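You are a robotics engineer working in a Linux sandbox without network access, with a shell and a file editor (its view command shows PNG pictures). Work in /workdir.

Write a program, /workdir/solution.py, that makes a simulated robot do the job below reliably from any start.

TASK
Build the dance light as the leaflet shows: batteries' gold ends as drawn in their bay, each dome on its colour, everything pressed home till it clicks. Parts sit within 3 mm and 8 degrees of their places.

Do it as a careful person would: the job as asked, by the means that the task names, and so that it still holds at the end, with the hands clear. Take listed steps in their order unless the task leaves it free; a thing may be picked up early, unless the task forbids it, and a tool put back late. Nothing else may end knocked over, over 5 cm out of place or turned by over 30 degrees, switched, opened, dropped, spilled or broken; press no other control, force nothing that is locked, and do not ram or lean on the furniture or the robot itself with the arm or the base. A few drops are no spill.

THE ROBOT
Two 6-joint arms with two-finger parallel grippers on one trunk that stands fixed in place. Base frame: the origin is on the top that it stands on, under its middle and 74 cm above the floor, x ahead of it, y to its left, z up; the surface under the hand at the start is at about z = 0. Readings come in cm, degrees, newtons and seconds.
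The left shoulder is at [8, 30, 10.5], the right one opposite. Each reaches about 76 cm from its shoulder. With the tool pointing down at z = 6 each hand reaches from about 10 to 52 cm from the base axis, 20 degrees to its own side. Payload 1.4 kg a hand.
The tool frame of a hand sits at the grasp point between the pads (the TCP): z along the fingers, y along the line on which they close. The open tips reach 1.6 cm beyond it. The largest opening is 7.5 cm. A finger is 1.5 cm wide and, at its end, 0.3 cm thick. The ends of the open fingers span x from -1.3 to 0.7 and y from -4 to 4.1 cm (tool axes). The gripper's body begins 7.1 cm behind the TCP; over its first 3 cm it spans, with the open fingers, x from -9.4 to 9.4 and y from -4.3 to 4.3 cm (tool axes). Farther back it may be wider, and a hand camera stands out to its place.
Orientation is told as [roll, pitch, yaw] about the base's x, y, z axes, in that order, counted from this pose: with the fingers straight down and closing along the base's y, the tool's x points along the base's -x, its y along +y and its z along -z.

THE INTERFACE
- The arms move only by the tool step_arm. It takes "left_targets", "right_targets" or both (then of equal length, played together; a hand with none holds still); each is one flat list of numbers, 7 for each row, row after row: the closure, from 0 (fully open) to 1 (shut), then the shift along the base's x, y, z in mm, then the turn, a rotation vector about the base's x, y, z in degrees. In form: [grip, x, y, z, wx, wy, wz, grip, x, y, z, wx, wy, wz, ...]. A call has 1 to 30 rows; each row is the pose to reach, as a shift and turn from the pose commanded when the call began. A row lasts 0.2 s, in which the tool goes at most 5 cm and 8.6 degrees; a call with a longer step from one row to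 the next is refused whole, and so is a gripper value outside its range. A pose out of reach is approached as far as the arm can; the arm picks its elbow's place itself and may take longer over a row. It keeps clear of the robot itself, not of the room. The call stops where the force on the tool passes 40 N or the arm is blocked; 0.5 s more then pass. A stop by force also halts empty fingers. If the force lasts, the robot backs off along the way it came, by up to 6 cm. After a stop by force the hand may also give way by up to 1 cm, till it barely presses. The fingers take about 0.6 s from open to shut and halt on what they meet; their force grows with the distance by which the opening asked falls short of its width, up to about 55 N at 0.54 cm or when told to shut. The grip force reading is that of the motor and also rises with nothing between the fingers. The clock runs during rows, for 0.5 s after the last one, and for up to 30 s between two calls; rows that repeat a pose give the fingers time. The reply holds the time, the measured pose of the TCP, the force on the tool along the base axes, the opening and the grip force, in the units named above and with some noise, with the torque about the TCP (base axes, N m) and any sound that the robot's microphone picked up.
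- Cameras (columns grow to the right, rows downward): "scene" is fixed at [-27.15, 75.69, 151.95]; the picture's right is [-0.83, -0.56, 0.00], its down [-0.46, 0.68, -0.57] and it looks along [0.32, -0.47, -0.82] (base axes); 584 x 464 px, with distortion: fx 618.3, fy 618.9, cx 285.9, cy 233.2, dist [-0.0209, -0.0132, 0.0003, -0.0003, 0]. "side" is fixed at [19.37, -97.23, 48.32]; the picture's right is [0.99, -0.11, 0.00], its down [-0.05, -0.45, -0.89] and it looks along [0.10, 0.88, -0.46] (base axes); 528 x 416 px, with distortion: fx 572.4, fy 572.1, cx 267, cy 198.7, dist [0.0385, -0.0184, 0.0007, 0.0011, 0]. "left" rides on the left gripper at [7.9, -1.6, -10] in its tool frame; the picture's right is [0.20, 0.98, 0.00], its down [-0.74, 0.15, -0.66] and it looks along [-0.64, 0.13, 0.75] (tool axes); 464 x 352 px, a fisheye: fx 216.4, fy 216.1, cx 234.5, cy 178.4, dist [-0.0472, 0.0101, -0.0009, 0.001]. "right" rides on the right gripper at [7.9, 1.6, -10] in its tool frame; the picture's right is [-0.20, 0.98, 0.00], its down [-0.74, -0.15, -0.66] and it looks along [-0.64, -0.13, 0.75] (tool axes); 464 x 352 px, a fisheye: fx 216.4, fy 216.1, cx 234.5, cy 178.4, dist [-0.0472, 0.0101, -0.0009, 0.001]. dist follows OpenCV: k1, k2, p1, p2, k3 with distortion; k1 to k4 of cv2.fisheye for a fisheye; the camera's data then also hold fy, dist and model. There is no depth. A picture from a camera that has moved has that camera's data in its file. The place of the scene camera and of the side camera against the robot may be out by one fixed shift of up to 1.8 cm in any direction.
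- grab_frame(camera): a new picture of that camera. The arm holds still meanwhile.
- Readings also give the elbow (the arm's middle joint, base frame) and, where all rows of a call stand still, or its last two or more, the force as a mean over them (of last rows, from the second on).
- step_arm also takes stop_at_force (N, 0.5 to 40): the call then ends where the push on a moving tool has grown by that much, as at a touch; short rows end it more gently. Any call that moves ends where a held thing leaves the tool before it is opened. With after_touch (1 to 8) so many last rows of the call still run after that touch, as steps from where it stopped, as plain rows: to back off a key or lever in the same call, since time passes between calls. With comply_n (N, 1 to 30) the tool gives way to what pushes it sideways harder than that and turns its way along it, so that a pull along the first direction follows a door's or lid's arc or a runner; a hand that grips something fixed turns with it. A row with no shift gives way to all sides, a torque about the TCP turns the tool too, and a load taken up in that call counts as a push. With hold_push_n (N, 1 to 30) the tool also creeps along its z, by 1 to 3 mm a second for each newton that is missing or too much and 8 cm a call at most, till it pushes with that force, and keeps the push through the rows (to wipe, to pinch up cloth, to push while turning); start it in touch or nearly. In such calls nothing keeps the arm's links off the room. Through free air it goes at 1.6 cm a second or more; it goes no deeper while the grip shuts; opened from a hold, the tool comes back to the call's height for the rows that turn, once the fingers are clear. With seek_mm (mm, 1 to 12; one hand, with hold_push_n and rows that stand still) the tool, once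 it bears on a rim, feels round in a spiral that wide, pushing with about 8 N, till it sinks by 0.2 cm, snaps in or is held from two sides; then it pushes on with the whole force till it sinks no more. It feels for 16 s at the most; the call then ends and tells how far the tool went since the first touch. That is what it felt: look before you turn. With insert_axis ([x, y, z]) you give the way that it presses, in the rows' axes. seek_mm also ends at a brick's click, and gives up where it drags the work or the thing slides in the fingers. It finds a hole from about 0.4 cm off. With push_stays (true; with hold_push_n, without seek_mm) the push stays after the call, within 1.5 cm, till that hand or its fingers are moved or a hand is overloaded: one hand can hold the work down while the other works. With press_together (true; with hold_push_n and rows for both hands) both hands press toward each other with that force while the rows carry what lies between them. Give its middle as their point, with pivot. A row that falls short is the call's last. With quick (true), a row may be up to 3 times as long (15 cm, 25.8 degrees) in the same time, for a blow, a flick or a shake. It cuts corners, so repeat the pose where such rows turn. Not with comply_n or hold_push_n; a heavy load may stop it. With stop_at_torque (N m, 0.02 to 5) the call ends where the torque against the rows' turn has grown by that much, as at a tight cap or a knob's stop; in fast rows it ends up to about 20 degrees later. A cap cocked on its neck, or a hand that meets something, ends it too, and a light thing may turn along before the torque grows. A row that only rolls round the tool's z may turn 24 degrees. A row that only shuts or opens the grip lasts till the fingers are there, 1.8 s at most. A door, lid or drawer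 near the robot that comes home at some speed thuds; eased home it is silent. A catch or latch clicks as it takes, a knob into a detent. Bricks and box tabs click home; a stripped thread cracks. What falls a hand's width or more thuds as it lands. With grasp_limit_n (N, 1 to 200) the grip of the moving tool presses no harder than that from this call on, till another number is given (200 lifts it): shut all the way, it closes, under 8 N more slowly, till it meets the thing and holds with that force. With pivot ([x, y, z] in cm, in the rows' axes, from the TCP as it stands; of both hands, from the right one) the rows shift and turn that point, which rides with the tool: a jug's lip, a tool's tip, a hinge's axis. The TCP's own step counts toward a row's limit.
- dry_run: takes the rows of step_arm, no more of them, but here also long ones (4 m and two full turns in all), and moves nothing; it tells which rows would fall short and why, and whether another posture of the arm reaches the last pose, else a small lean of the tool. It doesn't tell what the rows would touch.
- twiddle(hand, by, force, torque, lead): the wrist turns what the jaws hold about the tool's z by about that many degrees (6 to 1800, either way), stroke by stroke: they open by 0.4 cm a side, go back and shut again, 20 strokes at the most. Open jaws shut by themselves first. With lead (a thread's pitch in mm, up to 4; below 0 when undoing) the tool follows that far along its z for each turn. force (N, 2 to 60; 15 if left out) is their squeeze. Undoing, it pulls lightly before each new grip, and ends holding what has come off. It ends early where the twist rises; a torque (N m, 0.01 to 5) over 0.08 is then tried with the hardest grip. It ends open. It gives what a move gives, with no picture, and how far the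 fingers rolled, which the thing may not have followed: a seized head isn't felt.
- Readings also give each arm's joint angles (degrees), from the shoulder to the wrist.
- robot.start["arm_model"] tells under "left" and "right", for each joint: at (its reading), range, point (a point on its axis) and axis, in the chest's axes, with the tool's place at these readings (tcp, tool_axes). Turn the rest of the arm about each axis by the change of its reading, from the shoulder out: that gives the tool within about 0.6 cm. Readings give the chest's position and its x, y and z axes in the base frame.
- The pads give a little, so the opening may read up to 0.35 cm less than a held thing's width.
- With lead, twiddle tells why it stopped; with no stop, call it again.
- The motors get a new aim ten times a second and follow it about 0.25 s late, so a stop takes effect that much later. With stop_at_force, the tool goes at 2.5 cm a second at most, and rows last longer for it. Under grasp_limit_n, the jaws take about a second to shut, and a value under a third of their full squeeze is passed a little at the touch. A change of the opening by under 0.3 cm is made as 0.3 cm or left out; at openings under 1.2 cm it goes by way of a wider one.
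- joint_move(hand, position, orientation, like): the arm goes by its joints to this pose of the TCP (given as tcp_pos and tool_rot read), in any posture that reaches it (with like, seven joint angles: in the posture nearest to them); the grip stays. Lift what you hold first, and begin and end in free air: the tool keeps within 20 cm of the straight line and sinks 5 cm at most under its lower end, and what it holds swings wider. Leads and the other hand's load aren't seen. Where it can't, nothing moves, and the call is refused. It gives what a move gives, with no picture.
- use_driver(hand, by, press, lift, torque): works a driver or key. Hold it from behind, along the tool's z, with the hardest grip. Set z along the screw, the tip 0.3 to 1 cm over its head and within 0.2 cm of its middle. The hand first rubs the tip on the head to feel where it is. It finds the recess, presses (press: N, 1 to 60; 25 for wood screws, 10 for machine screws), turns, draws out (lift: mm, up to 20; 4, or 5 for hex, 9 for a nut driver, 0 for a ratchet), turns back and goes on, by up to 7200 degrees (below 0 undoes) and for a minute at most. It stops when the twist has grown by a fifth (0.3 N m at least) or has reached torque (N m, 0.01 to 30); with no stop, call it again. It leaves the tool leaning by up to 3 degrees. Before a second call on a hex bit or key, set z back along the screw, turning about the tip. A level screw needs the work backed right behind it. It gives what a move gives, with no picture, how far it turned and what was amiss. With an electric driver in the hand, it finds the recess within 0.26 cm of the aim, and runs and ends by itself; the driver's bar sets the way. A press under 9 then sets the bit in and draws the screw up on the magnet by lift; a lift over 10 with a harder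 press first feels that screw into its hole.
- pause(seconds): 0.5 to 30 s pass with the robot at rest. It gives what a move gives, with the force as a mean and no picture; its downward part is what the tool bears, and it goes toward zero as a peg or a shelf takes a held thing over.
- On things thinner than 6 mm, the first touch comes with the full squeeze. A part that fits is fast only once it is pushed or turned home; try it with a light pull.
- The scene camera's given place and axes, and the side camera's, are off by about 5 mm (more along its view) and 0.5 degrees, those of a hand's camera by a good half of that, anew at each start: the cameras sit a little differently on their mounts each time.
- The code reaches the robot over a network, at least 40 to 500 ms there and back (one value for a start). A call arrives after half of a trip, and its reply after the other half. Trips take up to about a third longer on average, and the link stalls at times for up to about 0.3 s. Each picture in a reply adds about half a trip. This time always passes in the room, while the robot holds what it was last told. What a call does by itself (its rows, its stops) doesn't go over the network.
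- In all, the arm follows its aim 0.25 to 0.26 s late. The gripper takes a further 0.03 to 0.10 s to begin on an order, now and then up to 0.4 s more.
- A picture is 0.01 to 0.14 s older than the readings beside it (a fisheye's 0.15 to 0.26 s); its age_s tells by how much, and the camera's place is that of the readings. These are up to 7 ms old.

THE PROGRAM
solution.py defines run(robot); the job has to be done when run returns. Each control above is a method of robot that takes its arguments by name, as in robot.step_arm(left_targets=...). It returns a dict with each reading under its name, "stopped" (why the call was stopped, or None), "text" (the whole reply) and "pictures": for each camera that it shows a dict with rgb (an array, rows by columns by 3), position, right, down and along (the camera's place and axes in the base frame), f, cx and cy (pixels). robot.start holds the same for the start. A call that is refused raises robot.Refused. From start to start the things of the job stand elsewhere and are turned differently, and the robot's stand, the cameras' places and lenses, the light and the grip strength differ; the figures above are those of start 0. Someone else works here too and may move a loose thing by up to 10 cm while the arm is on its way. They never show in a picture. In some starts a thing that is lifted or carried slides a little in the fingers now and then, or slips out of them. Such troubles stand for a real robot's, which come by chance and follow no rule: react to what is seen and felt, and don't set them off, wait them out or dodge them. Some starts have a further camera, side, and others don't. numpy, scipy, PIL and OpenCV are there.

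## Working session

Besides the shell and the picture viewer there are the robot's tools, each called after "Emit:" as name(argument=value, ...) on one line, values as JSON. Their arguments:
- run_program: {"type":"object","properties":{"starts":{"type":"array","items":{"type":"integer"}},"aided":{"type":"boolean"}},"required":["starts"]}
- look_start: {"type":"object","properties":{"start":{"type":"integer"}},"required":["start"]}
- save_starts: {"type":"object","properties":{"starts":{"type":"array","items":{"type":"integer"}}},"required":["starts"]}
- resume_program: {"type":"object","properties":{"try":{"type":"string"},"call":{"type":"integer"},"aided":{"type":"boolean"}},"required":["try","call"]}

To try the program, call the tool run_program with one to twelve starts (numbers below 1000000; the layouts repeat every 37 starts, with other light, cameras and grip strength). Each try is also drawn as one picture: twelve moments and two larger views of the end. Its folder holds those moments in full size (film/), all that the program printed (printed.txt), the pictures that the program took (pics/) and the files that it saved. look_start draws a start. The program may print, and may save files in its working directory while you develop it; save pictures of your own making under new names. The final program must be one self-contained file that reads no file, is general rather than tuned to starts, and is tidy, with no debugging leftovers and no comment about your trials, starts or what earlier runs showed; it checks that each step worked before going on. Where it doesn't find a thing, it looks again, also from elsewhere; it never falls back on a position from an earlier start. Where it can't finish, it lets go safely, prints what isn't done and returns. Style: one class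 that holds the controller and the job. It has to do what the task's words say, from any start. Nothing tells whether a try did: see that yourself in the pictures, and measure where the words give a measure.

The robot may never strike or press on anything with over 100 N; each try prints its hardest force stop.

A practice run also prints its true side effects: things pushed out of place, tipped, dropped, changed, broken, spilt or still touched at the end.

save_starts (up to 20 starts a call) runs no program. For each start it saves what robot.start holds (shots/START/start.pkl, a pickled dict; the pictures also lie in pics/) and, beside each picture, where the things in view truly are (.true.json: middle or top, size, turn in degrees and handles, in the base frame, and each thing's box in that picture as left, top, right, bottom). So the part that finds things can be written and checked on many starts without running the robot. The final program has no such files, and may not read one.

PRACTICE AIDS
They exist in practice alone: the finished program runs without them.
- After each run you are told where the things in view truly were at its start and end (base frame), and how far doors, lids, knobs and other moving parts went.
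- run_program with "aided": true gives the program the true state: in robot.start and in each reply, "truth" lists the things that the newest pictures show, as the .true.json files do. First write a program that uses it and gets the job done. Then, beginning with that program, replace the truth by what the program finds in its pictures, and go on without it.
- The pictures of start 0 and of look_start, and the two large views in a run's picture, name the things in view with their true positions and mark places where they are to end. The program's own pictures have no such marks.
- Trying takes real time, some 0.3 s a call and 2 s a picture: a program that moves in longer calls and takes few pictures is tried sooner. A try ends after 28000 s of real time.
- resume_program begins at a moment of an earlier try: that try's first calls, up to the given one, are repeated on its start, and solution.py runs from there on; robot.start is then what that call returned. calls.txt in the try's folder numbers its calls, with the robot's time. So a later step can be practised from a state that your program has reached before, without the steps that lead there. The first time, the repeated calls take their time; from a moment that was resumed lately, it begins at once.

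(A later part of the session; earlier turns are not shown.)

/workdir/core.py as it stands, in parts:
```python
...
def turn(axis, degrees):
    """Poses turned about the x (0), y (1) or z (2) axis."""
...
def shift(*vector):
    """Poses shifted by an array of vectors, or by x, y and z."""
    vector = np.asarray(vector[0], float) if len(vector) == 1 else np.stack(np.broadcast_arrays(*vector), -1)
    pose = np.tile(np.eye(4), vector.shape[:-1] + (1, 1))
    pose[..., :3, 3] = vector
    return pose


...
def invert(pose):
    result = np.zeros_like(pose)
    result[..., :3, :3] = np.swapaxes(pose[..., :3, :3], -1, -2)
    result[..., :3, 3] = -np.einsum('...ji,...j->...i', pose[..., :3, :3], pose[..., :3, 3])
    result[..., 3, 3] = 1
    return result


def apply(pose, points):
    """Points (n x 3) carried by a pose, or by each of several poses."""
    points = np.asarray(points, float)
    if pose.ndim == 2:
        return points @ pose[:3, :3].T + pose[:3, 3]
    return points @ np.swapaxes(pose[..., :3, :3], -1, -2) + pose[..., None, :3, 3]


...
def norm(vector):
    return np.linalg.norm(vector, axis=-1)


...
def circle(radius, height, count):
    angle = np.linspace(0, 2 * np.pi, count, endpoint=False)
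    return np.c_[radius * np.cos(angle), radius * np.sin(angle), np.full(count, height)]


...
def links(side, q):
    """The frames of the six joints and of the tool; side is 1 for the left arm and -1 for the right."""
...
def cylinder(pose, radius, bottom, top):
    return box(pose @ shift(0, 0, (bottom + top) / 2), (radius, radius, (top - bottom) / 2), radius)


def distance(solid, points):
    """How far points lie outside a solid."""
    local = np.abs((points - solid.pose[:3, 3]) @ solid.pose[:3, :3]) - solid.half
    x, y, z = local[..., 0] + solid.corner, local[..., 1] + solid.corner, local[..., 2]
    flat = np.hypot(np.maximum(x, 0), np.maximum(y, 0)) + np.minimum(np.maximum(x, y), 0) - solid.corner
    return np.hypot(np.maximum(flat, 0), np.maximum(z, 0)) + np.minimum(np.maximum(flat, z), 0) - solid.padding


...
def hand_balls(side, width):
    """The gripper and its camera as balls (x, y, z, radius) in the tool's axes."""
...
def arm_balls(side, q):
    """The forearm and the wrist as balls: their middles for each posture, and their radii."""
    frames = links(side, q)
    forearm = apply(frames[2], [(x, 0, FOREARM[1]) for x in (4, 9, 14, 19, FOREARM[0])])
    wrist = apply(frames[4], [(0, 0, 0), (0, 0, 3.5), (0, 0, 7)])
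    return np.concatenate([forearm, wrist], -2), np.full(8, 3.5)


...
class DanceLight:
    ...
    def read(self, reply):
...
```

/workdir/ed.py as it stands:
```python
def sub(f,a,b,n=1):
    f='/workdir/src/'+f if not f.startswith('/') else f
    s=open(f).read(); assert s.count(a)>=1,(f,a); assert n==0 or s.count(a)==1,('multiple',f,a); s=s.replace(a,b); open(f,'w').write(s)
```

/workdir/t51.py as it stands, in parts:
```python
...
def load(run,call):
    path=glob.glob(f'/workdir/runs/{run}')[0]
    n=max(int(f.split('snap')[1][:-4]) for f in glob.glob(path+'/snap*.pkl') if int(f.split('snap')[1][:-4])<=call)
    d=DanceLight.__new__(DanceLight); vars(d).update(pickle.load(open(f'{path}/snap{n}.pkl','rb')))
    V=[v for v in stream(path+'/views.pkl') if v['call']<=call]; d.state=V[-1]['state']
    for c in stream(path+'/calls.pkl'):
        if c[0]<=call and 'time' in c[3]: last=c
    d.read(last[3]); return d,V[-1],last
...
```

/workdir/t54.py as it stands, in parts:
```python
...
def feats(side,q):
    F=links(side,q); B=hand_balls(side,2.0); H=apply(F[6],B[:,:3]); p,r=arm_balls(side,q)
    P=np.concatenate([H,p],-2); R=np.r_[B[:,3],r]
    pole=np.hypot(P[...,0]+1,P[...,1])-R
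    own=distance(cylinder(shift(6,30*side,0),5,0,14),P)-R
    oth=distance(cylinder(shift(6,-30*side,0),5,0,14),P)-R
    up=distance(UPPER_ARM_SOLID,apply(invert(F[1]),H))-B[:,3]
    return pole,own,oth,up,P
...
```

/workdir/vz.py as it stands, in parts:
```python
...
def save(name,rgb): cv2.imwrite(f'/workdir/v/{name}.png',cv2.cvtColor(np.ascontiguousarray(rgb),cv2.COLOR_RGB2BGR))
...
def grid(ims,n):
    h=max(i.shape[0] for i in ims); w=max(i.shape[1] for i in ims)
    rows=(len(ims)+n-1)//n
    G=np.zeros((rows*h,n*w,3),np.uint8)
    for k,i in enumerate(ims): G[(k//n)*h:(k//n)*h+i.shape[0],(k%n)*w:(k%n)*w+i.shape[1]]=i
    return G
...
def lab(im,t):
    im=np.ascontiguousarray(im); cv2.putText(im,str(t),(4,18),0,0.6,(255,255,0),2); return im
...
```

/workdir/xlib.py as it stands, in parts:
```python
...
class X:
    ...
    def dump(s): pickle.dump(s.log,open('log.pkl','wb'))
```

Emit:
run_program(starts=[0,3])

```text
start 0: the program ran to its end; ended at 314 s after 1219 calls; force stops 0; side effects: none; picture: runs/033_start0/film.png
truly, at the start (base frame, cm): dance light base middle [34.9, -7.5, 2.6], turned -81.0 degrees; battery middle [25.5, 18.2, 2.1], turned -90.0 degrees; battery middle [25.5, 12.6, 2.1], turned -90.0 degrees; battery cover middle [28.0, 26.0, 1.7], turned -90.0 degrees; led bulb middle [43.5, 31.8, 0.7], turned 43.0 degrees; led bulb middle [33.0, 6.8, 0.7], turned 37.0 degrees; led bulb middle [43.1, 24.3, 1.5], turned -114.0 degrees; led bulb middle [46.8, 12.7, 1.5], turned 122.0 degrees; led bulb middle [51.3, 30.4, 0.7], turned 56.0 degrees; led bulb middle [32.0, 14.0, 1.5], turned 119.0 degrees; red dome middle [45.2, -50.8, 1.4], turned -161.0 degrees; orange dome middle [15.4, -27.4, 1.4], turned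 -179.0 degrees; yellow dome middle [29.5, -41.7, 2.2], turned 66.0 degrees; green dome middle [17.0, -32.8, 1.4], turned 65.0 degrees; blue dome middle [30.5, -27.8, 2.5], turned -90.0 degrees; purple dome middle [24.0, -24.6, 2.2], turned -129.0 degrees
truly, at the end (base frame, cm): dance light base middle [34.9, -7.5, 2.6], turned -81.0 degrees; battery middle [25.5, 18.2, 2.1], turned -90.0 degrees; battery middle [25.5, 12.6, 2.1], turned -90.0 degrees; battery cover middle [28.0, 26.0, 1.7], turned -90.0 degrees; led bulb middle [43.5, 31.8, 0.7], turned 43.0 degrees; led bulb middle [33.0, 6.8, 0.7], turned 37.0 degrees; led bulb middle [43.1, 24.3, 1.5], turned -114.0 degrees; led bulb middle [46.8, 12.7, 1.5], turned 122.0 degrees; led bulb middle [51.3, 30.4, 0.7], turned 56.0 degrees; led bulb middle [32.0, 14.0, 1.5], turned 119.0 degrees; red dome middle [45.2, -50.8, 1.4], turned -161.0 degrees; orange dome middle [15.4, -27.4, 1.4], turned -179.0 degrees; yellow dome middle [29.5, -41.7, 2.2], turned 66.0 degrees; green dome middle [17.0, -32.8, 1.4], turned 65.0 degrees; blue dome middle [30.5, -27.8, 2.5], turned -90.0 degrees; purple dome middle [24.0, -24.6, 2.2], turned -129.0 degrees
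1211

start 3: the program ran to its end; ended at 212 s after 1427 calls; force stops 0; side effects: none; picture: runs/033_start3/film.png
truly, at the start (base frame, cm): dance light base middle [34.6, 15.4, 2.6], turned -170.0 degrees; battery middle [25.5, 38.2, 2.1], turned -90.0 degrees; battery middle [25.5, 32.6, 2.1], turned -90.0 degrees; battery cover middle [28.0, 46.0, 1.7], turned -90.0 degrees; led bulb middle [37.9, 44.1, 1.5], turned 177.0 degrees; led bulb middle [31.1, 30.1, 1.5], turned -99.0 degrees; led bulb middle [41.2, 37.0, 1.5], turned -38.0 degrees; led bulb middle [43.9, 30.2, 1.5], turned -98.0 degrees; led bulb middle [42.2, 43.3, 1.5], turned 98.0 degrees; led bulb middle [34.0, 33.3, 1.5], turned 107.0 degrees; red dome middle [36.0, -17.9, 2.2], turned -58.0 degrees; orange dome middle [30.2, -15.6, 2.2], turned -88.0 degrees; yellow dome middle [32.2, -23.9, 2.2], turned 2.0 degrees; green dome middle [21.6, -19.5, 2.2], turned 35.0 degrees; blue dome middle [46.5, -20.4, 2.2], turned -11.0 degrees; purple dome middle [16.6, -13.5, 1.4], turned -173.0 degrees
truly, at the end (base frame, cm): dance light base middle [34.6, 15.4, 2.6], turned -170.0 degrees; battery middle [25.5, 38.2, 2.1], turned -90.0 degrees; battery middle [25.5, 32.6, 2.1], turned -90.0 degrees; battery cover middle [28.0, 46.0, 1.7], turned -90.0 degrees; led bulb middle [37.9, 44.1, 1.5], turned 177.0 degrees; led bulb middle [31.1, 30.1, 1.5], turned -99.0 degrees; led bulb middle [41.2, 37.0, 1.5], turned -38.0 degrees; led bulb middle [43.9, 30.2, 1.5], turned -98.0 degrees; led bulb middle [42.2, 43.3, 1.5], turned 98.0 degrees; led bulb middle [34.0, 33.3, 1.5], turned 107.0 degrees; red dome middle [36.0, -17.9, 2.2], turned -58.0 degrees; orange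 dome middle [30.2, -15.6, 2.2], turned -88.0 degrees; yellow dome middle [32.2, -23.9, 2.2], turned 2.0 degrees; green dome middle [21.6, -19.5, 2.2], turned 35.0 degrees; blue dome middle [46.5, -20.4, 2.2], turned -11.0 degrees; purple dome middle [16.6, -13.5, 1.4], turned -173.0 degrees
1419
```

```bash
cd /workdir; cp fallback_031.py solution.py
cat > t61.py <<'EOF'
from dev import *
import re,collections
from t54 import feats
D=[x for s in (0,3) for x in pickle.load(open(f'runs/033_start{s}/dry.pkl','rb'))]
C=collections.Counter(); B=[]; FREE=[]
for side,path,t in D:
    m=re.search(r'\(row (\d+): ([^;]*);',t)
    if not m: C['free']+=1; FREE.append((side,path[-1])); continue
    C[m.group(2)]+=1; k=int(m.group(1))-1
    if 'meet' in m.group(2) and k>6: B.append((side,path[k-1],path[k],'other' in m.group(2)))
if __name__=='__main__':
  print(C,len(B))
  for oth_arm in(False,True):
   for side in(1,-1):
    Q=np.array([(a+b)/2 for s,a,b,o in B if s==side and o==oth_arm])
    pole,own,oth,up,P=feats(side,Q)
    M=np.array([pole.min(1)-7,own.min(1)-3,oth.min(1)-3,up.min(1)-2])
    for w,n in enumerate(('pole-7','own-3','oth-3','up-2')):
        k=M.argmin(0)==w
        if k.any(): print(oth_arm,side,n,k.sum(),np.percentile(M[w,k],[0,5,25,50,75,95,100]))
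  print(np.percentile([np.abs(a-b).max() for s,a,b,o in B],[5,50,95]))
EOF
python3 t61.py
```

```text
Counter({'free': 1664, "the arm would meet the robot's body": 646, 'the arm would meet the other arm': 244, 'joint 4 at its end (1 is at the shoulder)': 35, 'joint 6 at its end (1 is at the shoulder)': 34, 'joint 4, 6 at its end (1 is at the shoulder)': 4, "the arm can't take that pose from this posture": 3}) 890
False 1 pole-7 52 [-8.73 -7.61 -2.76 -1.26  0.32  2.9   3.21]
False 1 own-3 119 [-3.41 -3.3  -2.82 -2.45 -1.39  1.68  4.66]
False 1 oth-3 45 [-3.15 -2.74 -1.67 -0.67  0.12  1.03  2.  ]
False 1 up-2 111 [-4.   -3.47 -2.91 -2.56 -1.49  0.49  1.95]
False -1 pole-7 39 [-9.38 -8.56 -2.61 -1.01  0.36  2.55  3.67]
False -1 own-3 120 [-3.67 -3.21 -2.74 -2.3  -1.37  1.    2.45]
False -1 oth-3 48 [-2.74 -2.29 -1.49 -0.8   0.12  1.21  1.69]
False -1 up-2 112 [-3.96 -3.38 -2.82 -2.28 -1.62  1.15  2.32]
True 1 pole-7 14 [-3.19 -2.76 -1.65 -1.16 -0.55  1.8   4.7 ]
True 1 oth-3 106 [-3.6  -3.21 -2.64 -2.1  -1.31  1.04  5.42]
True -1 pole-7 9 [-3.47 -2.87 -1.89 -1.23 -0.5   2.87  3.69]
True -1 oth-3 115 [-4.   -3.15 -2.65 -1.88 -1.17  1.93  3.78]
[1.12 1.61 2.1 ]
```

```bash
cd /workdir; python3 -c "
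from PIL import Image
a=Image.open('start0/pics/000_scene.png').convert('RGB'); b=Image.open('start0/pics/000_side.png').convert('RGB')
W=Image.new('RGB',(1168+1056,928)); W.paste(a.resize((1168,928),Image.LANCZOS),(0,0)); W.paste(b.resize((1056,832),Image.LANCZOS),(1168,0)); W.resize((1600,668)).save('/tmp/a.png')"; cat vz.py | head -30
```

```text
import cv2, numpy as np, pickle, json, sys
def load(s): return pickle.load(open(f'/workdir/shots/{s}/start.pkl','rb'))
def save(name,rgb): cv2.imwrite(f'/workdir/v/{name}.png',cv2.cvtColor(np.ascontiguousarray(rgb),cv2.COLOR_RGB2BGR))
def up(im,k): return cv2.resize(im,None,fx=k,fy=k,interpolation=cv2.INTER_CUBIC)
def grid(ims,n):
    h=max(i.shape[0] for i in ims); w=max(i.shape[1] for i in ims)
    rows=(len(ims)+n-1)//n
    G=np.zeros((rows*h,n*w,3),np.uint8)
    for k,i in enumerate(ims): G[(k//n)*h:(k//n)*h+i.shape[0],(k%n)*w:(k%n)*w+i.shape[1]]=i
    return G
def rd(p): return cv2.cvtColor(cv2.imread(p),cv2.COLOR_BGR2RGB)
def fl(im): return im[::-1,::-1].copy()
def lab(im,t):
    im=np.ascontiguousarray(im); cv2.putText(im,str(t),(4,18),0,0.6,(255,255,0),2); return im
def pics(run):
    L=pickle.load(open(f'/workdir/runs/{run}/log.pkl','rb')); out=[]; last=None
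    for n,t,k,o in L:
        if 'left_tcp_pos' in o: last=o
        if n=='grab_frame': out.append((k['camera'],t,o['pictures'][k['camera']],last))
    return out
```

View /tmp/a.png

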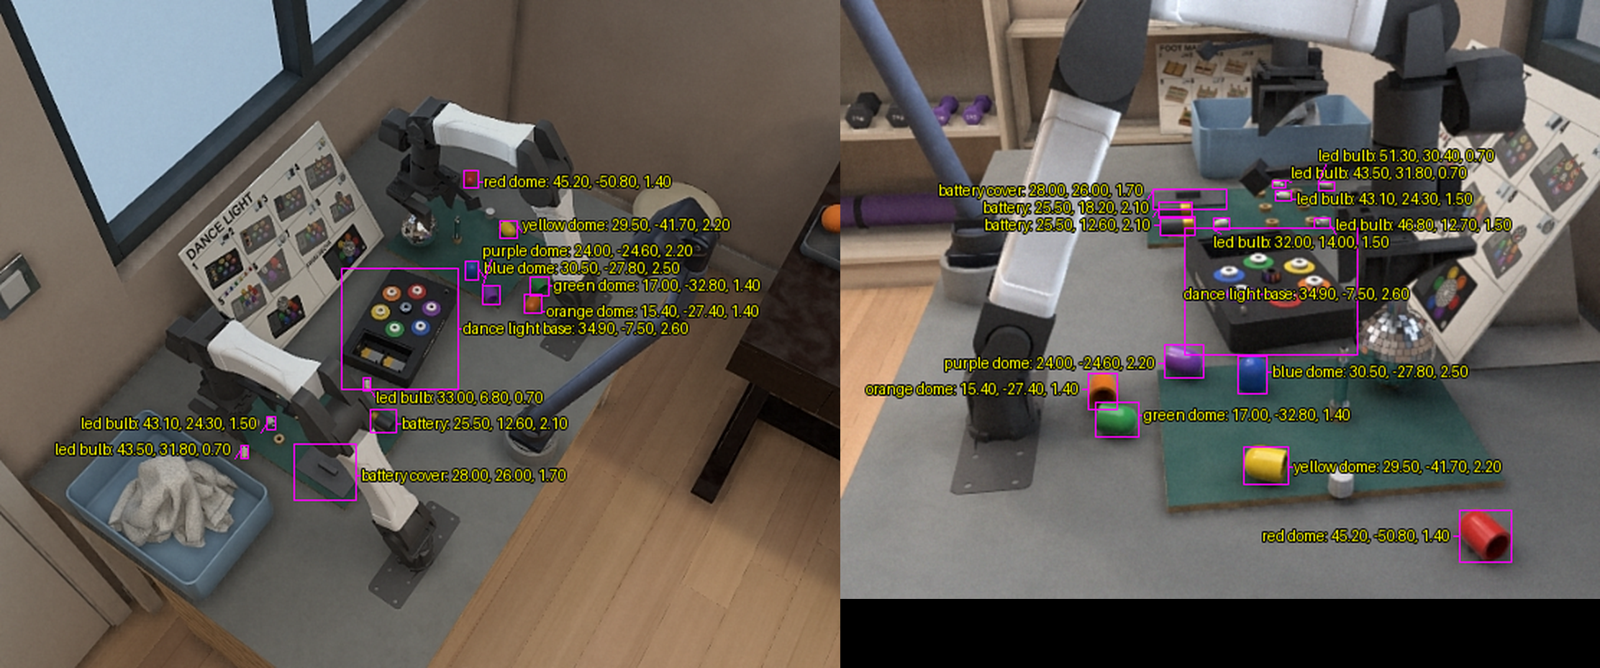

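```bash
cd /workdir; cat > t62.py <<'EOF'
from t61 import *
import matplotlib; matplotlib.use('Agg'); import matplotlib.pyplot as plt
EOF
python3 t62.py 2>&1 | tail -1
cat > t62.py <<'EOF'
from t61 import *
import vz
Q=np.array([(a+b)/2 for s,a,b,o in B if not o]); Qf=np.array([a for s,a,b,o in B]+[q for s,q in FREE])
def surf(cx,cy,r,h): return np.vstack([circle(r,z,40)+[cx,cy,0] for z in np.arange(0,h+.1,.7)])
pole,own,oth,up,P=feats(1,Q); M=np.array([pole.min(1)-7,own.min(1)-3,oth.min(1)-3,up.min(1)-2]); cl=M.argmin(0)
F=links(1,Q); ims=[]
def canvas(): 
    im=np.full((520,520,3),255,np.uint8); return im
def put(im,p,c,r=2,k=13,o=(260,150)): cv2.circle(im,(int(o[0]+k*p[0]),int(o[1]-k*p[1])),max(int(r),1),c,-1 if r<=3 else 1)
HB=hand_balls(1,3.0)
for w,S in((1,surf(6,30,4,14)),(2,surf(6,-30,4,14)),(0,surf(-1,0,7,10))):
  for ax in(0,1):
    im=canvas()
    for b in HB: put(im,b[[ax,2]],(180,180,180),b[3]*13)
    for i in np.flatnonzero(cl==w):
        L=apply(invert(F[6][i]),S); dd=norm(L[:,None]-HB[:,:3])-HB[:,3]; j=dd.min(1).argmin(); g=dd.min()
        put(im,L[j][[ax,2]],(255,0,0) if g>3 else (0,160,0) if g>1.5 else (0,0,255))
    ims.append(vz.lab(im,f'{w} {ax}'))
vz.save('a',vz.grid(ims[0::2]+ims[1::2],3))
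EOF
python3 t62.py
```

```text
ModuleNotFoundError: No module named 'matplotlib'
```

View /workdir/v/a.png

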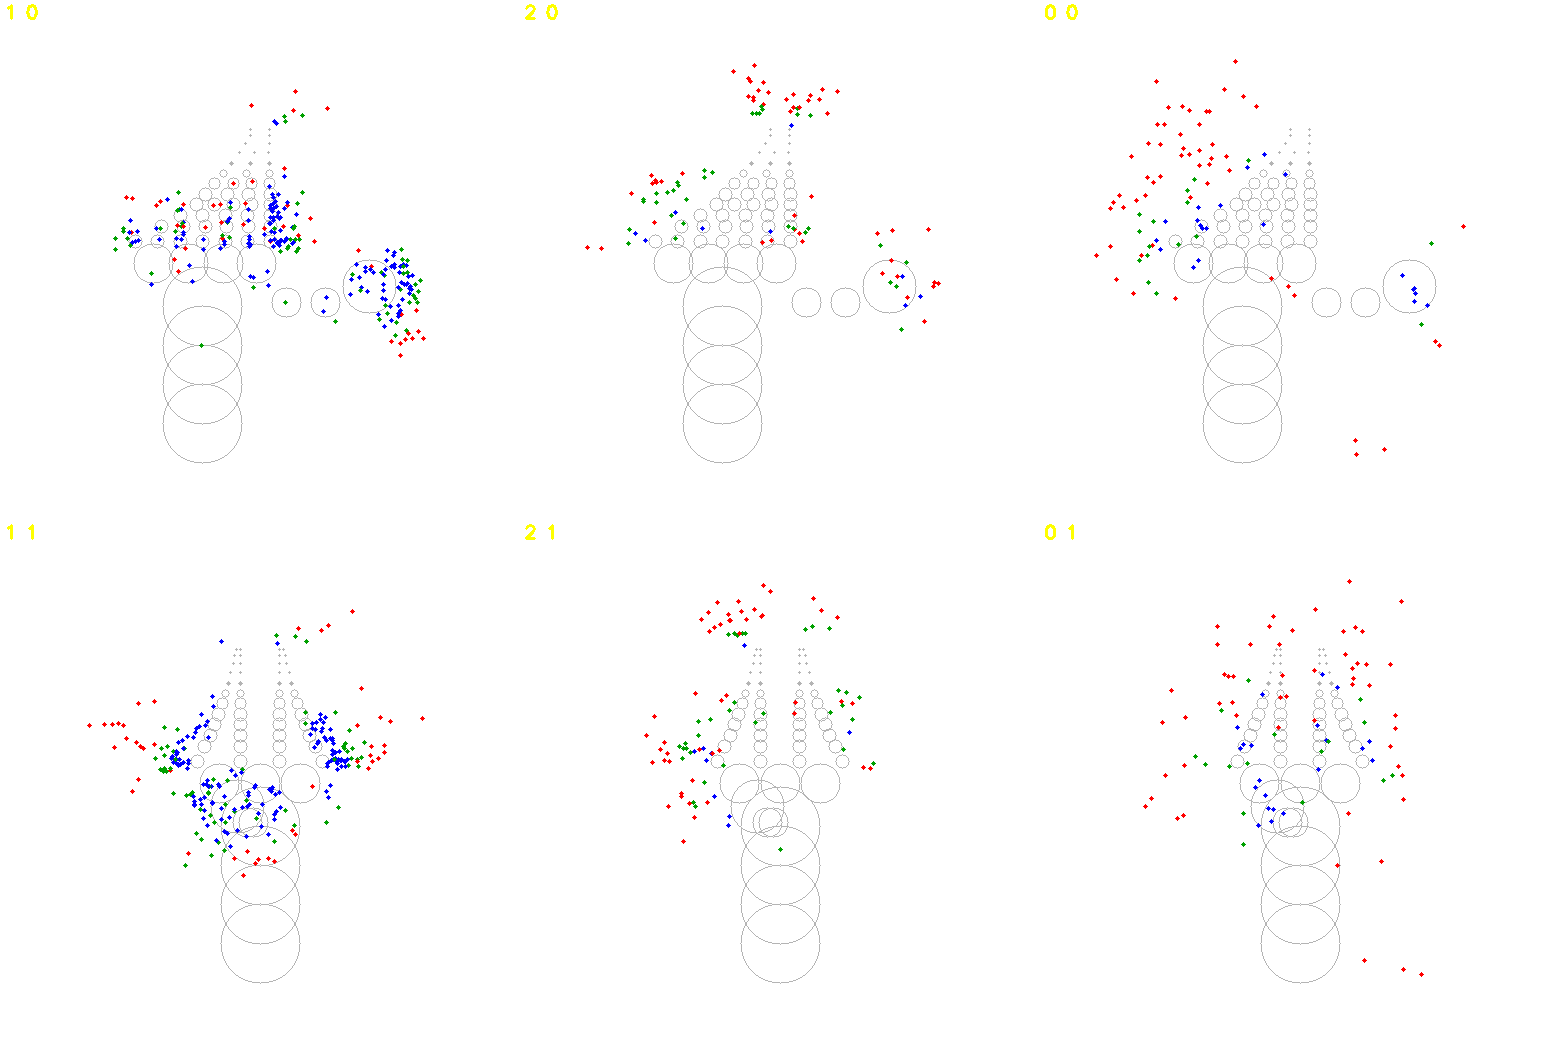

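```bash
cd /workdir; cat > t63.py <<'EOF'
from t61 import *
import vz
Qf=[]
for side,path,t in D:
    m=re.search(r'\(row (\d+): ([^;]*);',t); k=int(m.group(1))-1 if m else 30
    Qf+=list(path[max(k-8,0):k:1][::-1][::2])
Qf=np.array(Qf); print(len(Qf))
HB=hand_balls(1,3.0); F=links(1,Qf); H=apply(F[6],HB[:,:3])
k=8
def canvas(): return np.full((85*k,45*k,3),255,np.uint8)
ims=[]
for z in(1,3,5,7,10,14,19,25):
    im=canvas()
    dz=H[...,2]-z; R=np.sqrt(np.maximum(np.maximum(HB[:,3],.4)**2-dz**2,0))
    for p,r in zip(H[R>0],R[R>0]): cv2.circle(im,(int((p[0]+15)*k),int((42-p[1])*k)),int(r*k),(170,170,170),-1)
    for c,r in(((6,30),5),((6,-30),5),((-1,0),7)): cv2.circle(im,(int((c[0]+15)*k),int((42-c[1])*k)),r*k,(255,0,0),1)
    ims.append(vz.lab(im,z))
vz.save('a',vz.grid(ims,4))
EOF
python3 t63.py
```

```text
10520
```

View /workdir/v/a.png

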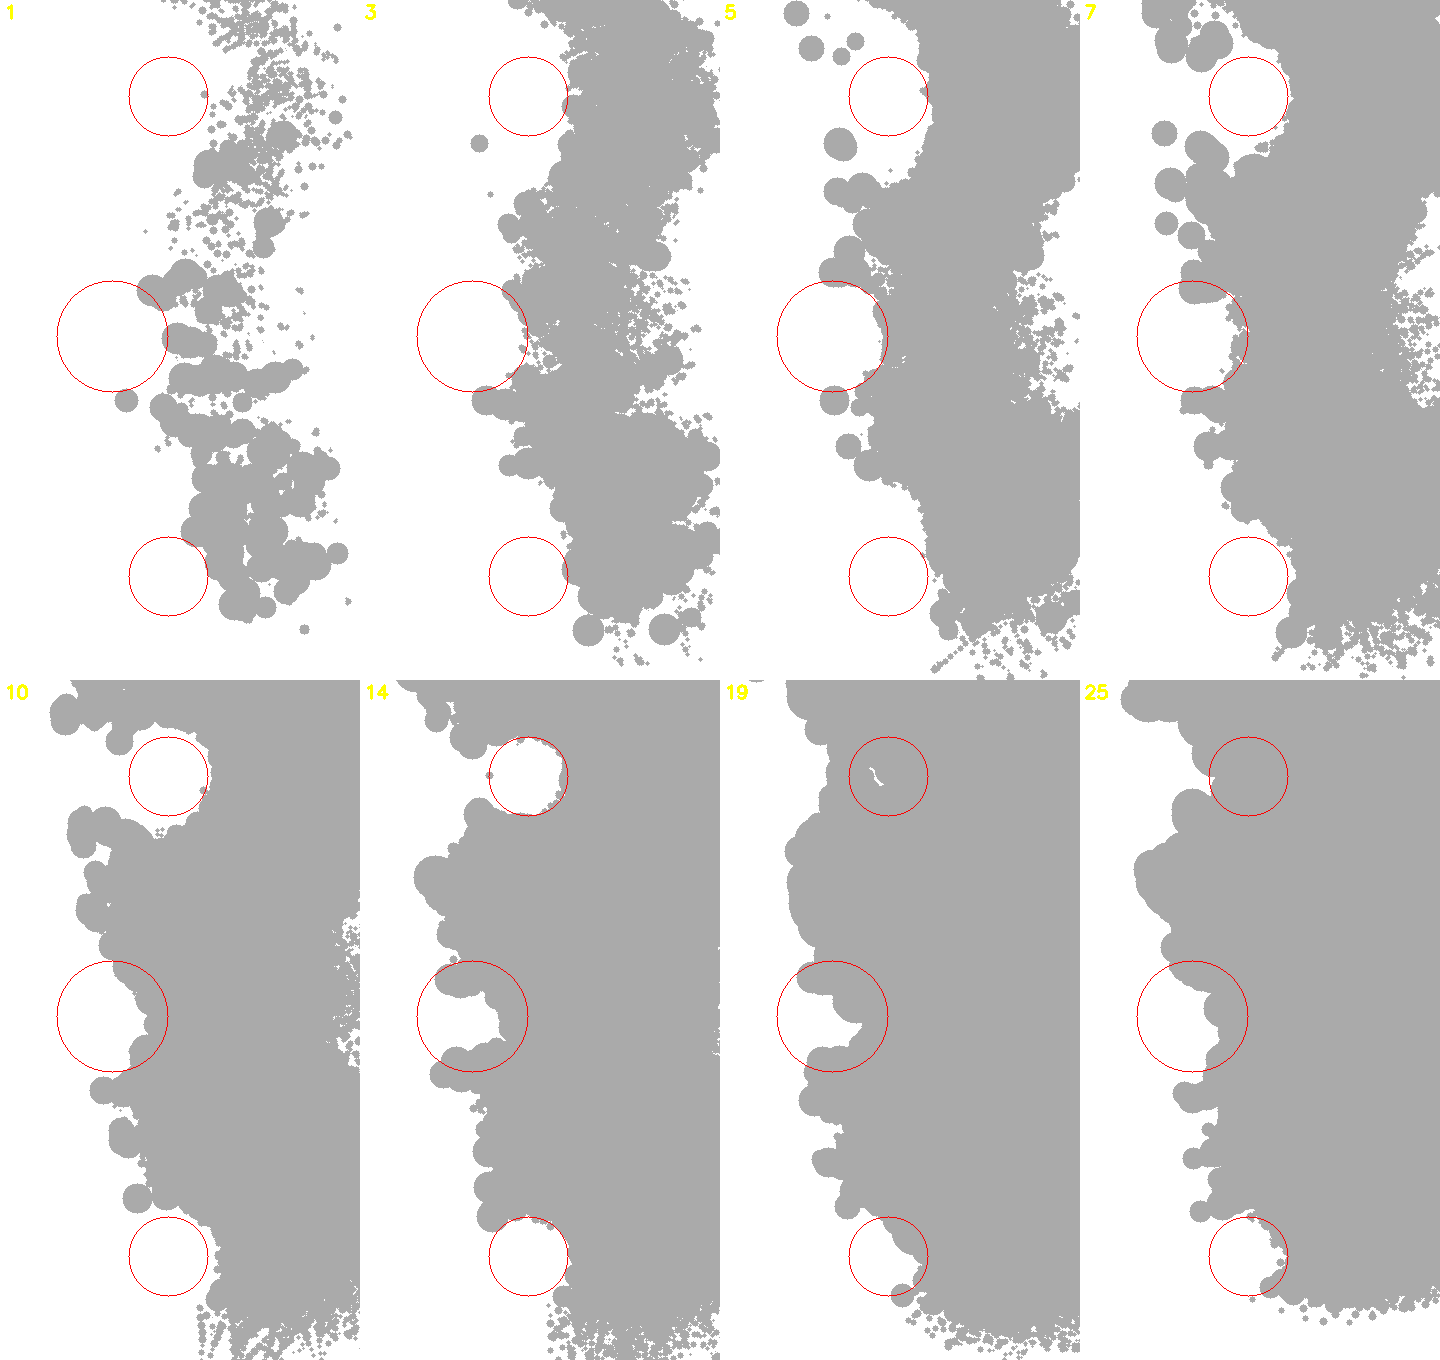

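```bash
cd /workdir; cat > t64.py <<'EOF'
from t61 import *
WZ=[1.6,0.4,-1,-2.2,-3.4,-4.3,-5.2,-7]; WX=[-0.75,-1.3,-2.7,-3.9,-5.5,-7.0,-9.4,-9.6]
def hb(width,pad=.2,camr=2.1,cam=(8.4,-1.7,-10.5),rack=3.1,thick=1):
    P=[]
    for z in (1.6, 1.1, 0.4, -0.3, -1.0, -1.8, -2.6, -3.4, -4.3, -5.2, -6.1, -7.0):
        high,t=(np.interp(-z,-FINGER[:,0],FINGER[:,k]) for k in(2,3)); low=np.interp(-z,-np.array(WZ),WX); high=max(high,.75)
        for x in np.linspace(low,high,2+int((high-low)/1.8)):
            for s in(1,-1): P+=[(x,s*(width/2+t*thick),z,np.interp(z,(-3,0),(pad,0)))]
    P+=[(x, y, -8.7, 1.6) for x in (-8.2, -5.5, -2.8, -0.3) for y in (-rack, 0, rack)]
    P+=[(-TCP[0], 0, z, 3.1) for z in (-12, -15, -18, -21)]+[(*cam,camr),(5,-1,-11.7,1.2),(2,-.5,-11.7,1.2)]
    return np.array(P)
Qb=np.array([(a+b)/2 for s,a,b,o in B]); Qf=np.array([q for s,q in FREE]+[a for s,a,b,o in B])
Fb,Ff=links(1,Qb),links(1,Qf); Fo=links(-1,PARKED)
names='pad camr camx camz rack thick  px py pz  cr ch  fr fh fx  upx upy upz upc upcorner  plr'.split()
x0=np.array([.2,2.1,8.4,-10.5,3.1,1, 4,10,4, 5,14, 7,7,-1, 3.5,4,16,0,1, 3])
def gaps(x,F,Q):
    pad,camr,camx,camz,rack,thick,px,py,pz,cr,ch,fr,fh,fx,upx,upy,upz,upc,upcorner,plr=x
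    Bl=hb(3.0,pad,camr,(camx,-1.7,camz),rack,thick); H=apply(F[6],Bl[:,:3]); p,r=arm_balls(1,Q); P=np.concatenate([H,p],1); R=np.r_[Bl[:,3],r]
    up=box(shift(upc,0,13),(upx,upy,upz),upcorner)
    S=[box(shift(6,30,0),(px,py,pz)),box(shift(6,-30,0),(px,py,pz)),cylinder(shift(6,30,0),cr,0,ch),cylinder(shift(6,-30,0),cr,0,ch),cylinder(shift(fx,0,0),fr,0,fh),
       cylinder(shift(0,0,5)@turn(1,-20),plr,0,50),box(Fo[1]@up.pose,up.half,up.corner),box(Fo[2]@shift(14,0,4),(18,4,6)),box(Fo[6]@shift(0,0,-10),(10.5,7,12))]
    return np.array([(distance(s,P)-R).min(1) for s in S]+[(distance(up,apply(invert(F[1]),H))-Bl[:,3]).min(1)])
def res(x): return np.r_[gaps(x,Fb,Qb).min(0),np.minimum(gaps(x,Ff,Qf).min(0),0),(x-x0)*.3]
if __name__=='__main__':
    r=least_squares(res,x0,loss='soft_l1',f_scale=.5,diff_step=None,max_nfev=14,x_scale=1)
    print(dict(zip(names,r.x.round(2).tolist())))
    G=gaps(r.x,Fb,Qb); c=G.argmin(0); Gf=gaps(r.x,Ff,Qf)
    for k in range(len(G)):
        if (c==k).any(): print(k,(c==k).sum(),np.percentile(G[k,c==k],[0,5,25,50,75,95,100]),np.sort(Gf[k])[[0,5,20]])
    pickle.dump(r.x,open('selffit.pkl','wb'))
EOF
time python3 t64.py
```

```text
{'pad': 0.39, 'camr': 1.47, 'camx': 8.73, 'camz': -11.05, 'rack': 2.25, 'thick': 0.79, 'px': 3.67, 'py': 10.29, 'pz': 5.92, 'cr': 5.65, 'ch': 13.72, 'fr': 5.03, 'fh': 7.92, 'fx': 0.11, 'upx': 4.36, 'upy': 3.28, 'upz': 16.28, 'upc': -0.57, 'upcorner': 3.7, 'plr': 4.81}
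0 187 [-1.43 -0.7  -0.31  0.01  0.35  3.02  5.5 ] [-1.02 -0.62 -0.37]
1 99 [-1.55 -0.62 -0.2   0.12  0.6   3.41  6.97] [-2.06 -0.26 -0.02]
2 145 [-1.01 -0.58 -0.19  0.07  0.47  2.41  6.91] [-1.21 -0.59 -0.31]
3 140 [-1.41 -0.73 -0.2   0.12  0.63  3.63  6.94] [-1.43 -0.98 -0.44]
4 12 [-0.21 -0.17 -0.03  0.3   3.48  5.52  5.68] [-1.16 -0.52  0.2 ]
5 49 [-2.52 -2.44 -1.09  3.12  4.72  6.8   7.36] [-2.34 -1.58 -0.52]
6 102 [-2.5  -1.08 -0.41 -0.01  0.41  0.88  2.69] [-1.76 -0.38  0.01]
8 9 [-0.65 -0.31  0.67  3.4   4.73  5.67  5.92] [-0.93  0.85  2.17]
9 147 [-0.65 -0.46 -0.19  0.12  0.39  0.93  4.15] [-0.63 -0.46 -0.19]
real	2m44.468s
user	2m19.061s
sys	0m26.410s
```

```bash
cd /workdir; cat > t65.py <<'EOF'
from t64 import *
x=pickle.load(open('selffit.pkl','rb')); G=gaps(x,Fb,Qb); g=G.min(0); c=G.argmin(0)
T=[]
for i,(side,path,t) in enumerate(D):
    m=re.search(r'\(row (\d+): ([^;]*);',t)
    if m and 'meet' in m.group(2) and int(m.group(1))-1>6: T.append((i>=1211,side,t))
print((g>1.5).sum(),len(g))
for i in np.flatnonzero(g>1.8)[::2]:
    print(T[i][0]+0,T[i][1],c[i],g[i].round(1),Qb[i].round(),Fb[6][i,:3,3].round(),Fb[6][i,:3,2],re.sub(r'.*short: ','',T[i][2])[:100].replace('the arm would meet',''))
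EOF
python3 t65.py
```

```text
97 890
0 -1 3 2.0 [ 79.  49.  64.  48. 103. -98.] [ 24. -23.   3.] [ 0.27 -0.28 -0.92] row 30 (row 30:  the other arm; short by 1.3 cm and 260.0 degrees; another posture
0 -1 3 4.6 [ 76.  37.  73.  52.  85. -97.] [ 21. -19.   7.] [-0.   -0.33 -0.94] row 28 (row 28:  the other arm; short by 1.0 cm and 226.0 degrees; another posture
0 -1 2 3.7 [130. -37. 130.  84. 111. -44.] [ 7. 18. 14.] [ 0.25 -0.26 -0.93] row 27 (row 27:  the robot's body; short by 0.4 cm and 323.0 degrees; another post
0 1 5 4.8 [ 76. -12. 115.  66.  75. -92.] [12.  4. 13.] [-0.21 -0.24 -0.95] row 23 (row 23:  the robot's body; short by 0.6 cm and 198.0 degrees; another post
0 -1 3 3.1 [ 68.  39.  68.  57.  25. -99.] [ 12. -21.  12.] [-0.79 -0.45 -0.41] row 29 (row 29:  the other arm; short by 0.9 cm and 216.0 degrees; another posture
0 -1 5 3.4 [ 96. -27. 136.  64.  91. -71.] [ 9. 13.  8.] [ 0.   -0.12 -0.99] row 25 (row 25:  the robot's body; short by 0.7 cm and 311.0 degrees; another post
0 -1 3 3.7 [ 77.  41.  58.  66.  80. -96.] [ 19. -20.   9.] [-0.11 -0.29 -0.95] row 24, 28, 29, 30 (row 24:  the other arm; short by 1.2 cm and 233.0 degrees; no 
0 1 5 5.7 [ 90. -35. 133.  61. 102. -90.] [14. 10. 13.] [ 0.21 -0.35 -0.91] row 19 (row 19:  the robot's body; short by 0.5 cm and 224.0 degrees; another post
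0 -1 5 2.8 [ 81. -15. 127.  53.  85. -90.] [13.  4.  9.] [-0.04 -0.27 -0.96] row 29 (row 29:  the robot's body; short by 0.6 cm and 226.0 degrees; another post
0 -1 0 4.5 [-105.  -27.  131.   79.   79.   90.] [10. 45. 11.] [ 0.19 -0.01 -0.98] row 24 (row 24:  the robot's body; short by 0.4 cm and 258.0 degrees; another post
0 -1 2 1.9 [-119.  -52.  137.   79.   79.   88.] [ 7. 43. 13.] [ 0.04  0.32 -0.95] row 27, 30 (row 27:  the robot's body; short by 0.5 cm and 282.0 degrees; no clear
0 1 2 2.6 [127. -33. 138.  79. 118. -44.] [ 9. 17. 12.] [ 0.42 -0.22 -0.88] row 26 (row 26:  the robot's body; short by 0.3 cm and 325.0 degrees; another post
0 -1 1 3.4 [ 86.  36.  69.  66.  88. -85.] [ 14. -16.   7.] [-0.02 -0.15 -0.99] row 29 (row 29:  the other arm; short by 0.9 cm and 203.0 degrees; another posture
0 -1 3 5.5 [  80.   20.   92.   32.   79. -102.] [ 16. -20.  12.] [-0.09 -0.6  -0.79] row 27 (row 27:  the other arm; short by 1.1 cm and 236.0 degrees; another posture
0 1 5 6.2 [ 74. -11. 121.  66.  88. -94.] [16.  8. 10.] [-0.01 -0.07 -1.  ] row 24 (row 24:  the robot's body; short by 0.5 cm and 184.0 degrees; another post
0 1 2 3.6 [ 52.  -8. 143.  73. 142. -79.] [26. 30. 11.] [ 0.44  0.71 -0.54] row 25 (row 25:  the robot's body; short by 0.1 cm and 225.0 degrees; another post
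0 -1 5 5.6 [ 75.   4. 101.  75.  82. -89.] [15.  2. 12.] [-0.13 -0.04 -0.99] row 28 (row 28:  the robot's body; short by 0.5 cm and 205.0 degrees; another post
0 1 3 3.7 [  73.   35.   81.   32.   70. -106.] [ 20. -24.   6.] [-0.19 -0.57 -0.8 ] row 27, 28, 29, 30 (row 27:  the other arm; short by 1.3 cm and 245.0 degrees; ano
0 1 2 2.5 [ 97. -57. 137.  76.  88. -80.] [ 8. 18. 13.] [-0.08 -0.4  -0.91] row 26 (row 26:  the robot's body; short by 0.6 cm and 317.0 degrees; another post
1 1 5 4.2 [ 79. -20. 130.  63.  84. -88.] [12. 10.  8.] [-0.08 -0.14 -0.99] row 29 (row 29:  the robot's body; short by 0.6 cm and 277.0 degrees; another post
1 -1 3 3.6 [ 77.  55.  42.  77.  94. -90.] [ 23. -19.   5.] [ 0.09 -0.1  -0.99] row 27, 30 (row 27:  the robot's body; short by 1.0 cm and 209.0 degrees; no clear
1 1 5 3.3 [ 82.   7. 105.  74.  92. -80.] [15.  4. 10.] [ 0.02  0.09 -1.  ] row 28 (row 28:  the robot's body; short by 0.5 cm and 208.0 degrees; another post
1 1 5 4.7 [ 86.  33.  69.  85.  96. -76.] [15. -7. 10.] [ 0.1   0.13 -0.99] row 28 (row 28:  the robot's body; short by 0.8 cm and 239.0 degrees; another post
1 -1 3 5.4 [  70.   45.   61.   56.   62. -103.] [ 21. -22.   6.] [-0.34 -0.43 -0.84] row 26 (row 26:  the other arm; short by 1.2 cm and 227.0 degrees; another posture
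1 -1 1 2.7 [  90.   30.  107.    8.  154. -112.] [ 23. -14.  11.] [ 0.9  -0.25 -0.36] row 30 (row 30:  the other arm; short by 1.2 cm and 308.0 degrees; another posture
1 1 5 4.0 [ 82.  24.  89.  65.  89. -83.] [15. -7.  7.] [-0.02 -0.04 -1.  ] row 29 (row 29:  the robot's body; short by 0.9 cm and 247.0 degrees; another post
1 -1 6 2.7 [ 88.  39.  67.  73.  88. -76.] [ 12. -13.   6.] [-0.03 -0.01 -1.  ] row 29 (row 29:  the robot's body; short by 1.1 cm and 268.0 degrees; another post
1 -1 0 2.9 [-109.  -22.  136.   78.   72.   81.] [11. 44.  9.] [ 0.36 -0.09 -0.93] row 23, 24, 25, 26, 27, 28, 29, 30 (row 23:  the robot's body; short by 0.4 cm and
1 1 8 5.9 [  74.   27.   70.   48.   76. -106.] [ 21. -22.  17.] [-0.08 -0.6  -0.8 ] row 26 (row 26:  the other arm; short by 1.2 cm and 242.0 degrees; another posture
1 -1 5 5.4 [ 72.  -2. 108.  69.  64. -96.] [12.  2. 12.] [-0.4  -0.21 -0.89] row 27 (row 27:  the robot's body; short by 0.6 cm and 209.0 degrees; another post
1 -1 1 3.6 [ 78.  51.  52.  74.  93. -87.] [ 21. -17.   3.] [ 0.07 -0.04 -1.  ] row 29 (row 29:  the other arm; short by 0.9 cm and 211.0 degrees; another posture
1 1 0 3.1 [ 83. -25. 153.  36. 126. -95.] [22. 13.  7.] [ 0.61 -0.15 -0.78] row 21, 26, 27, 28, 29, 30 (row 21:  the robot's body; short by 0.5 cm and 240.0 d
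1 1 5 6.7 [ 75.  24.  82.  76.  72. -90.] [15. -6.  9.] [-0.31 -0.05 -0.95] row 27 (row 27:  the robot's body; short by 0.8 cm and 239.0 degrees; another post
1 1 5 5.5 [ 71.  -8. 120.  65.  75. -98.] [14.  6.  8.] [-0.23 -0.12 -0.96] row 24 (row 24:  the robot's body; short by 0.5 cm and 194.0 degrees; another post
1 1 4 5.7 [ 72.  -1. 122.  53.  90. -95.] [19.  4.  6.] [ 0.03 -0.11 -0.99] row 24 (row 24:  the robot's body; short by 0.6 cm and 206.0 degrees; another post
1 -1 8 3.4 [ 78.  32.  60.  57.  67. -96.] [ 15. -23.  17.] [-0.28 -0.55 -0.79] row 25, 28, 29, 30 (row 25:  the other arm; short by 1.4 cm and 261.0 degrees; no 
1 1 5 4.5 [ 86.  16.  95.  40.  70. -89.] [  8. -16.  12.] [-0.32 -0.48 -0.82] row 30 (row 30:  the robot's body; short by 1.2 cm and 284.0 degrees; another post
1 1 6 2.4 [ 77.  57.  27.  79.  73. -95.] [ 18. -24.  10.] [-0.21 -0.35 -0.91] row 28, 30 (row 28:  the other arm; short by 1.3 cm and 254.0 degrees; no clear po
1 -1 2 1.9 [ 63. -30. 139.  77. 131. -95.] [24. 25. 14.] [ 0.55  0.37 -0.75] row 28 (row 28:  the robot's body; short by 0.2 cm and 227.0 degrees; another post
1 1 0 1.8 [ 76. -22. 131.  78.  84. -85.] [12. 17.  8.] [-0.14  0.09 -0.99] row 18, 21, 22, 23, 24, 25, 26, 27, 28, 29, 30 (row 18:  the robot's body; short b
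1 1 5 2.0 [ 94. -23. 134.  59.  95. -79.] [10. 10.  8.] [ 0.08 -0.19 -0.98] row 24 (row 24:  the robot's body; short by 0.6 cm and 245.0 degrees; another post
1 1 2 6.4 [ 87. -36. 126.  80.  95. -84.] [12. 16. 14.] [ 0.09 -0.16 -0.98] row 20 (row 20:  the robot's body; short by 0.6 cm and 282.0 degrees; another post
1 1 5 2.2 [ 97. -24. 142.  40. 126. -90.] [17.  6. 11.] [ 0.55 -0.36 -0.75] row 23 (row 23:  the robot's body; short by 0.7 cm and 292.0 degrees; another post
1 1 5 3.1 [104. -28. 132.  71.  94. -64.] [ 7. 14. 10.] [ 0.05 -0.09 -1.  ] row 26 (row 26:  the robot's body; short by 0.6 cm and 313.0 degrees; another post
1 -1 3 2.7 [ 80.  51.  45.  80.  97. -87.] [ 20. -17.   7.] [ 0.13 -0.05 -0.99] row 28 (row 28:  the other arm; short by 1.0 cm and 217.0 degrees; another posture
1 1 5 3.6 [ 83.  20.  93.  54.  77. -85.] [ 12. -10.   7.] [-0.19 -0.23 -0.95] row 28 (row 28:  the robot's body; short by 1.0 cm and 264.0 degrees; another post
```

```bash
cd /workdir; python3 - <<'EOF'
from ed import sub
s=open('t61.py').read().replace("and k>6:","and k>6 and float(re.search(r'and ([\\d.]+) degrees',t).group(1))<30:")
open('t61.py','w').write(s)
EOF
cat > t65.py <<'EOF'
from t64 import *
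def rep(x):
    G=gaps(x,Fb,Qb); c=G.argmin(0); Gf=gaps(x,Ff,Qf)
    for k,n in enumerate('ownplate othplate owncyl othcyl foot pole othup othfore othhand up'.split()):
        if (c==k).any(): print(n,(c==k).sum(),np.percentile(G[k,c==k],[0,5,25,50,75,95,100]),np.sort(Gf[k])[[0,5,20]])
    return G
x=pickle.load(open('selffit.pkl','rb')); print(len(Qb))
keep=np.argsort(gaps(x,Ff,Qf).min(0))[:900]; Q2=Qf[keep]; F2=links(1,Q2)
x[:6]=.3,1.9,8.4,-10.6,2.5,.85; x[-1]=3
def res(y):
    z=np.r_[x[:6],y]; return np.r_[gaps(z,Fb,Qb).min(0),np.minimum(gaps(z,F2,Q2).min(0),0),(y-x[6:])*.3]
r=least_squares(res,x[6:],loss='soft_l1',f_scale=.5,max_nfev=7); x[6:]=r.x
print(dict(zip(names,x.round(2).tolist()))); rep(x)
EOF
time python3 t65.py
```

```text
768
{'pad': 0.3, 'camr': 1.9, 'camx': 8.4, 'camz': -10.6, 'rack': 2.5, 'thick': 0.85, 'px': 3.6, 'py': 10.17, 'pz': 5.62, 'cr': 5.47, 'ch': 13.74, 'fr': 4.64, 'fh': 6.86, 'fx': 0.23, 'upx': 4.9, 'upy': 3.21, 'upz': 16.3, 'upc': -1.31, 'upcorner': 3.46, 'plr': 2.79}
ownplate 153 [-1.42 -0.74 -0.31  0.06  0.35  0.78  0.96] [-1.01 -0.63 -0.31]
othplate 86 [-1.49 -0.56 -0.14  0.2   0.5   0.99  1.13] [-2.04 -0.29  0.1 ]
owncyl 131 [-0.94 -0.49 -0.11  0.08  0.33  0.66  1.03] [-1.04 -0.72 -0.3 ]
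othcyl 115 [-1.23 -0.58 -0.15  0.17  0.64  1.02  1.29] [-1.25 -0.84 -0.35]
foot 8 [-0.29 -0.25 -0.05  0.18  0.46  0.67  0.67] [-0.41 -0.09  0.57]
pole 11 [-0.49 -0.48 -0.28 -0.03  0.4   0.68  0.79] [-0.28  0.4   1.38]
othup 105 [-2.43 -0.98 -0.34  0.04  0.46  0.8   1.22] [-1.69 -0.4  -0.04]
othhand 4 [-0.65 -0.52 -0.01  0.44  0.89  1.41  1.54] [-0.93  0.85  2.17]
up 155 [-0.92 -0.59 -0.14  0.15  0.36  0.72  1.4 ] [-0.77 -0.6  -0.31]
real	0m20.146s
user	0m19.591s
sys	0m1.299s
```

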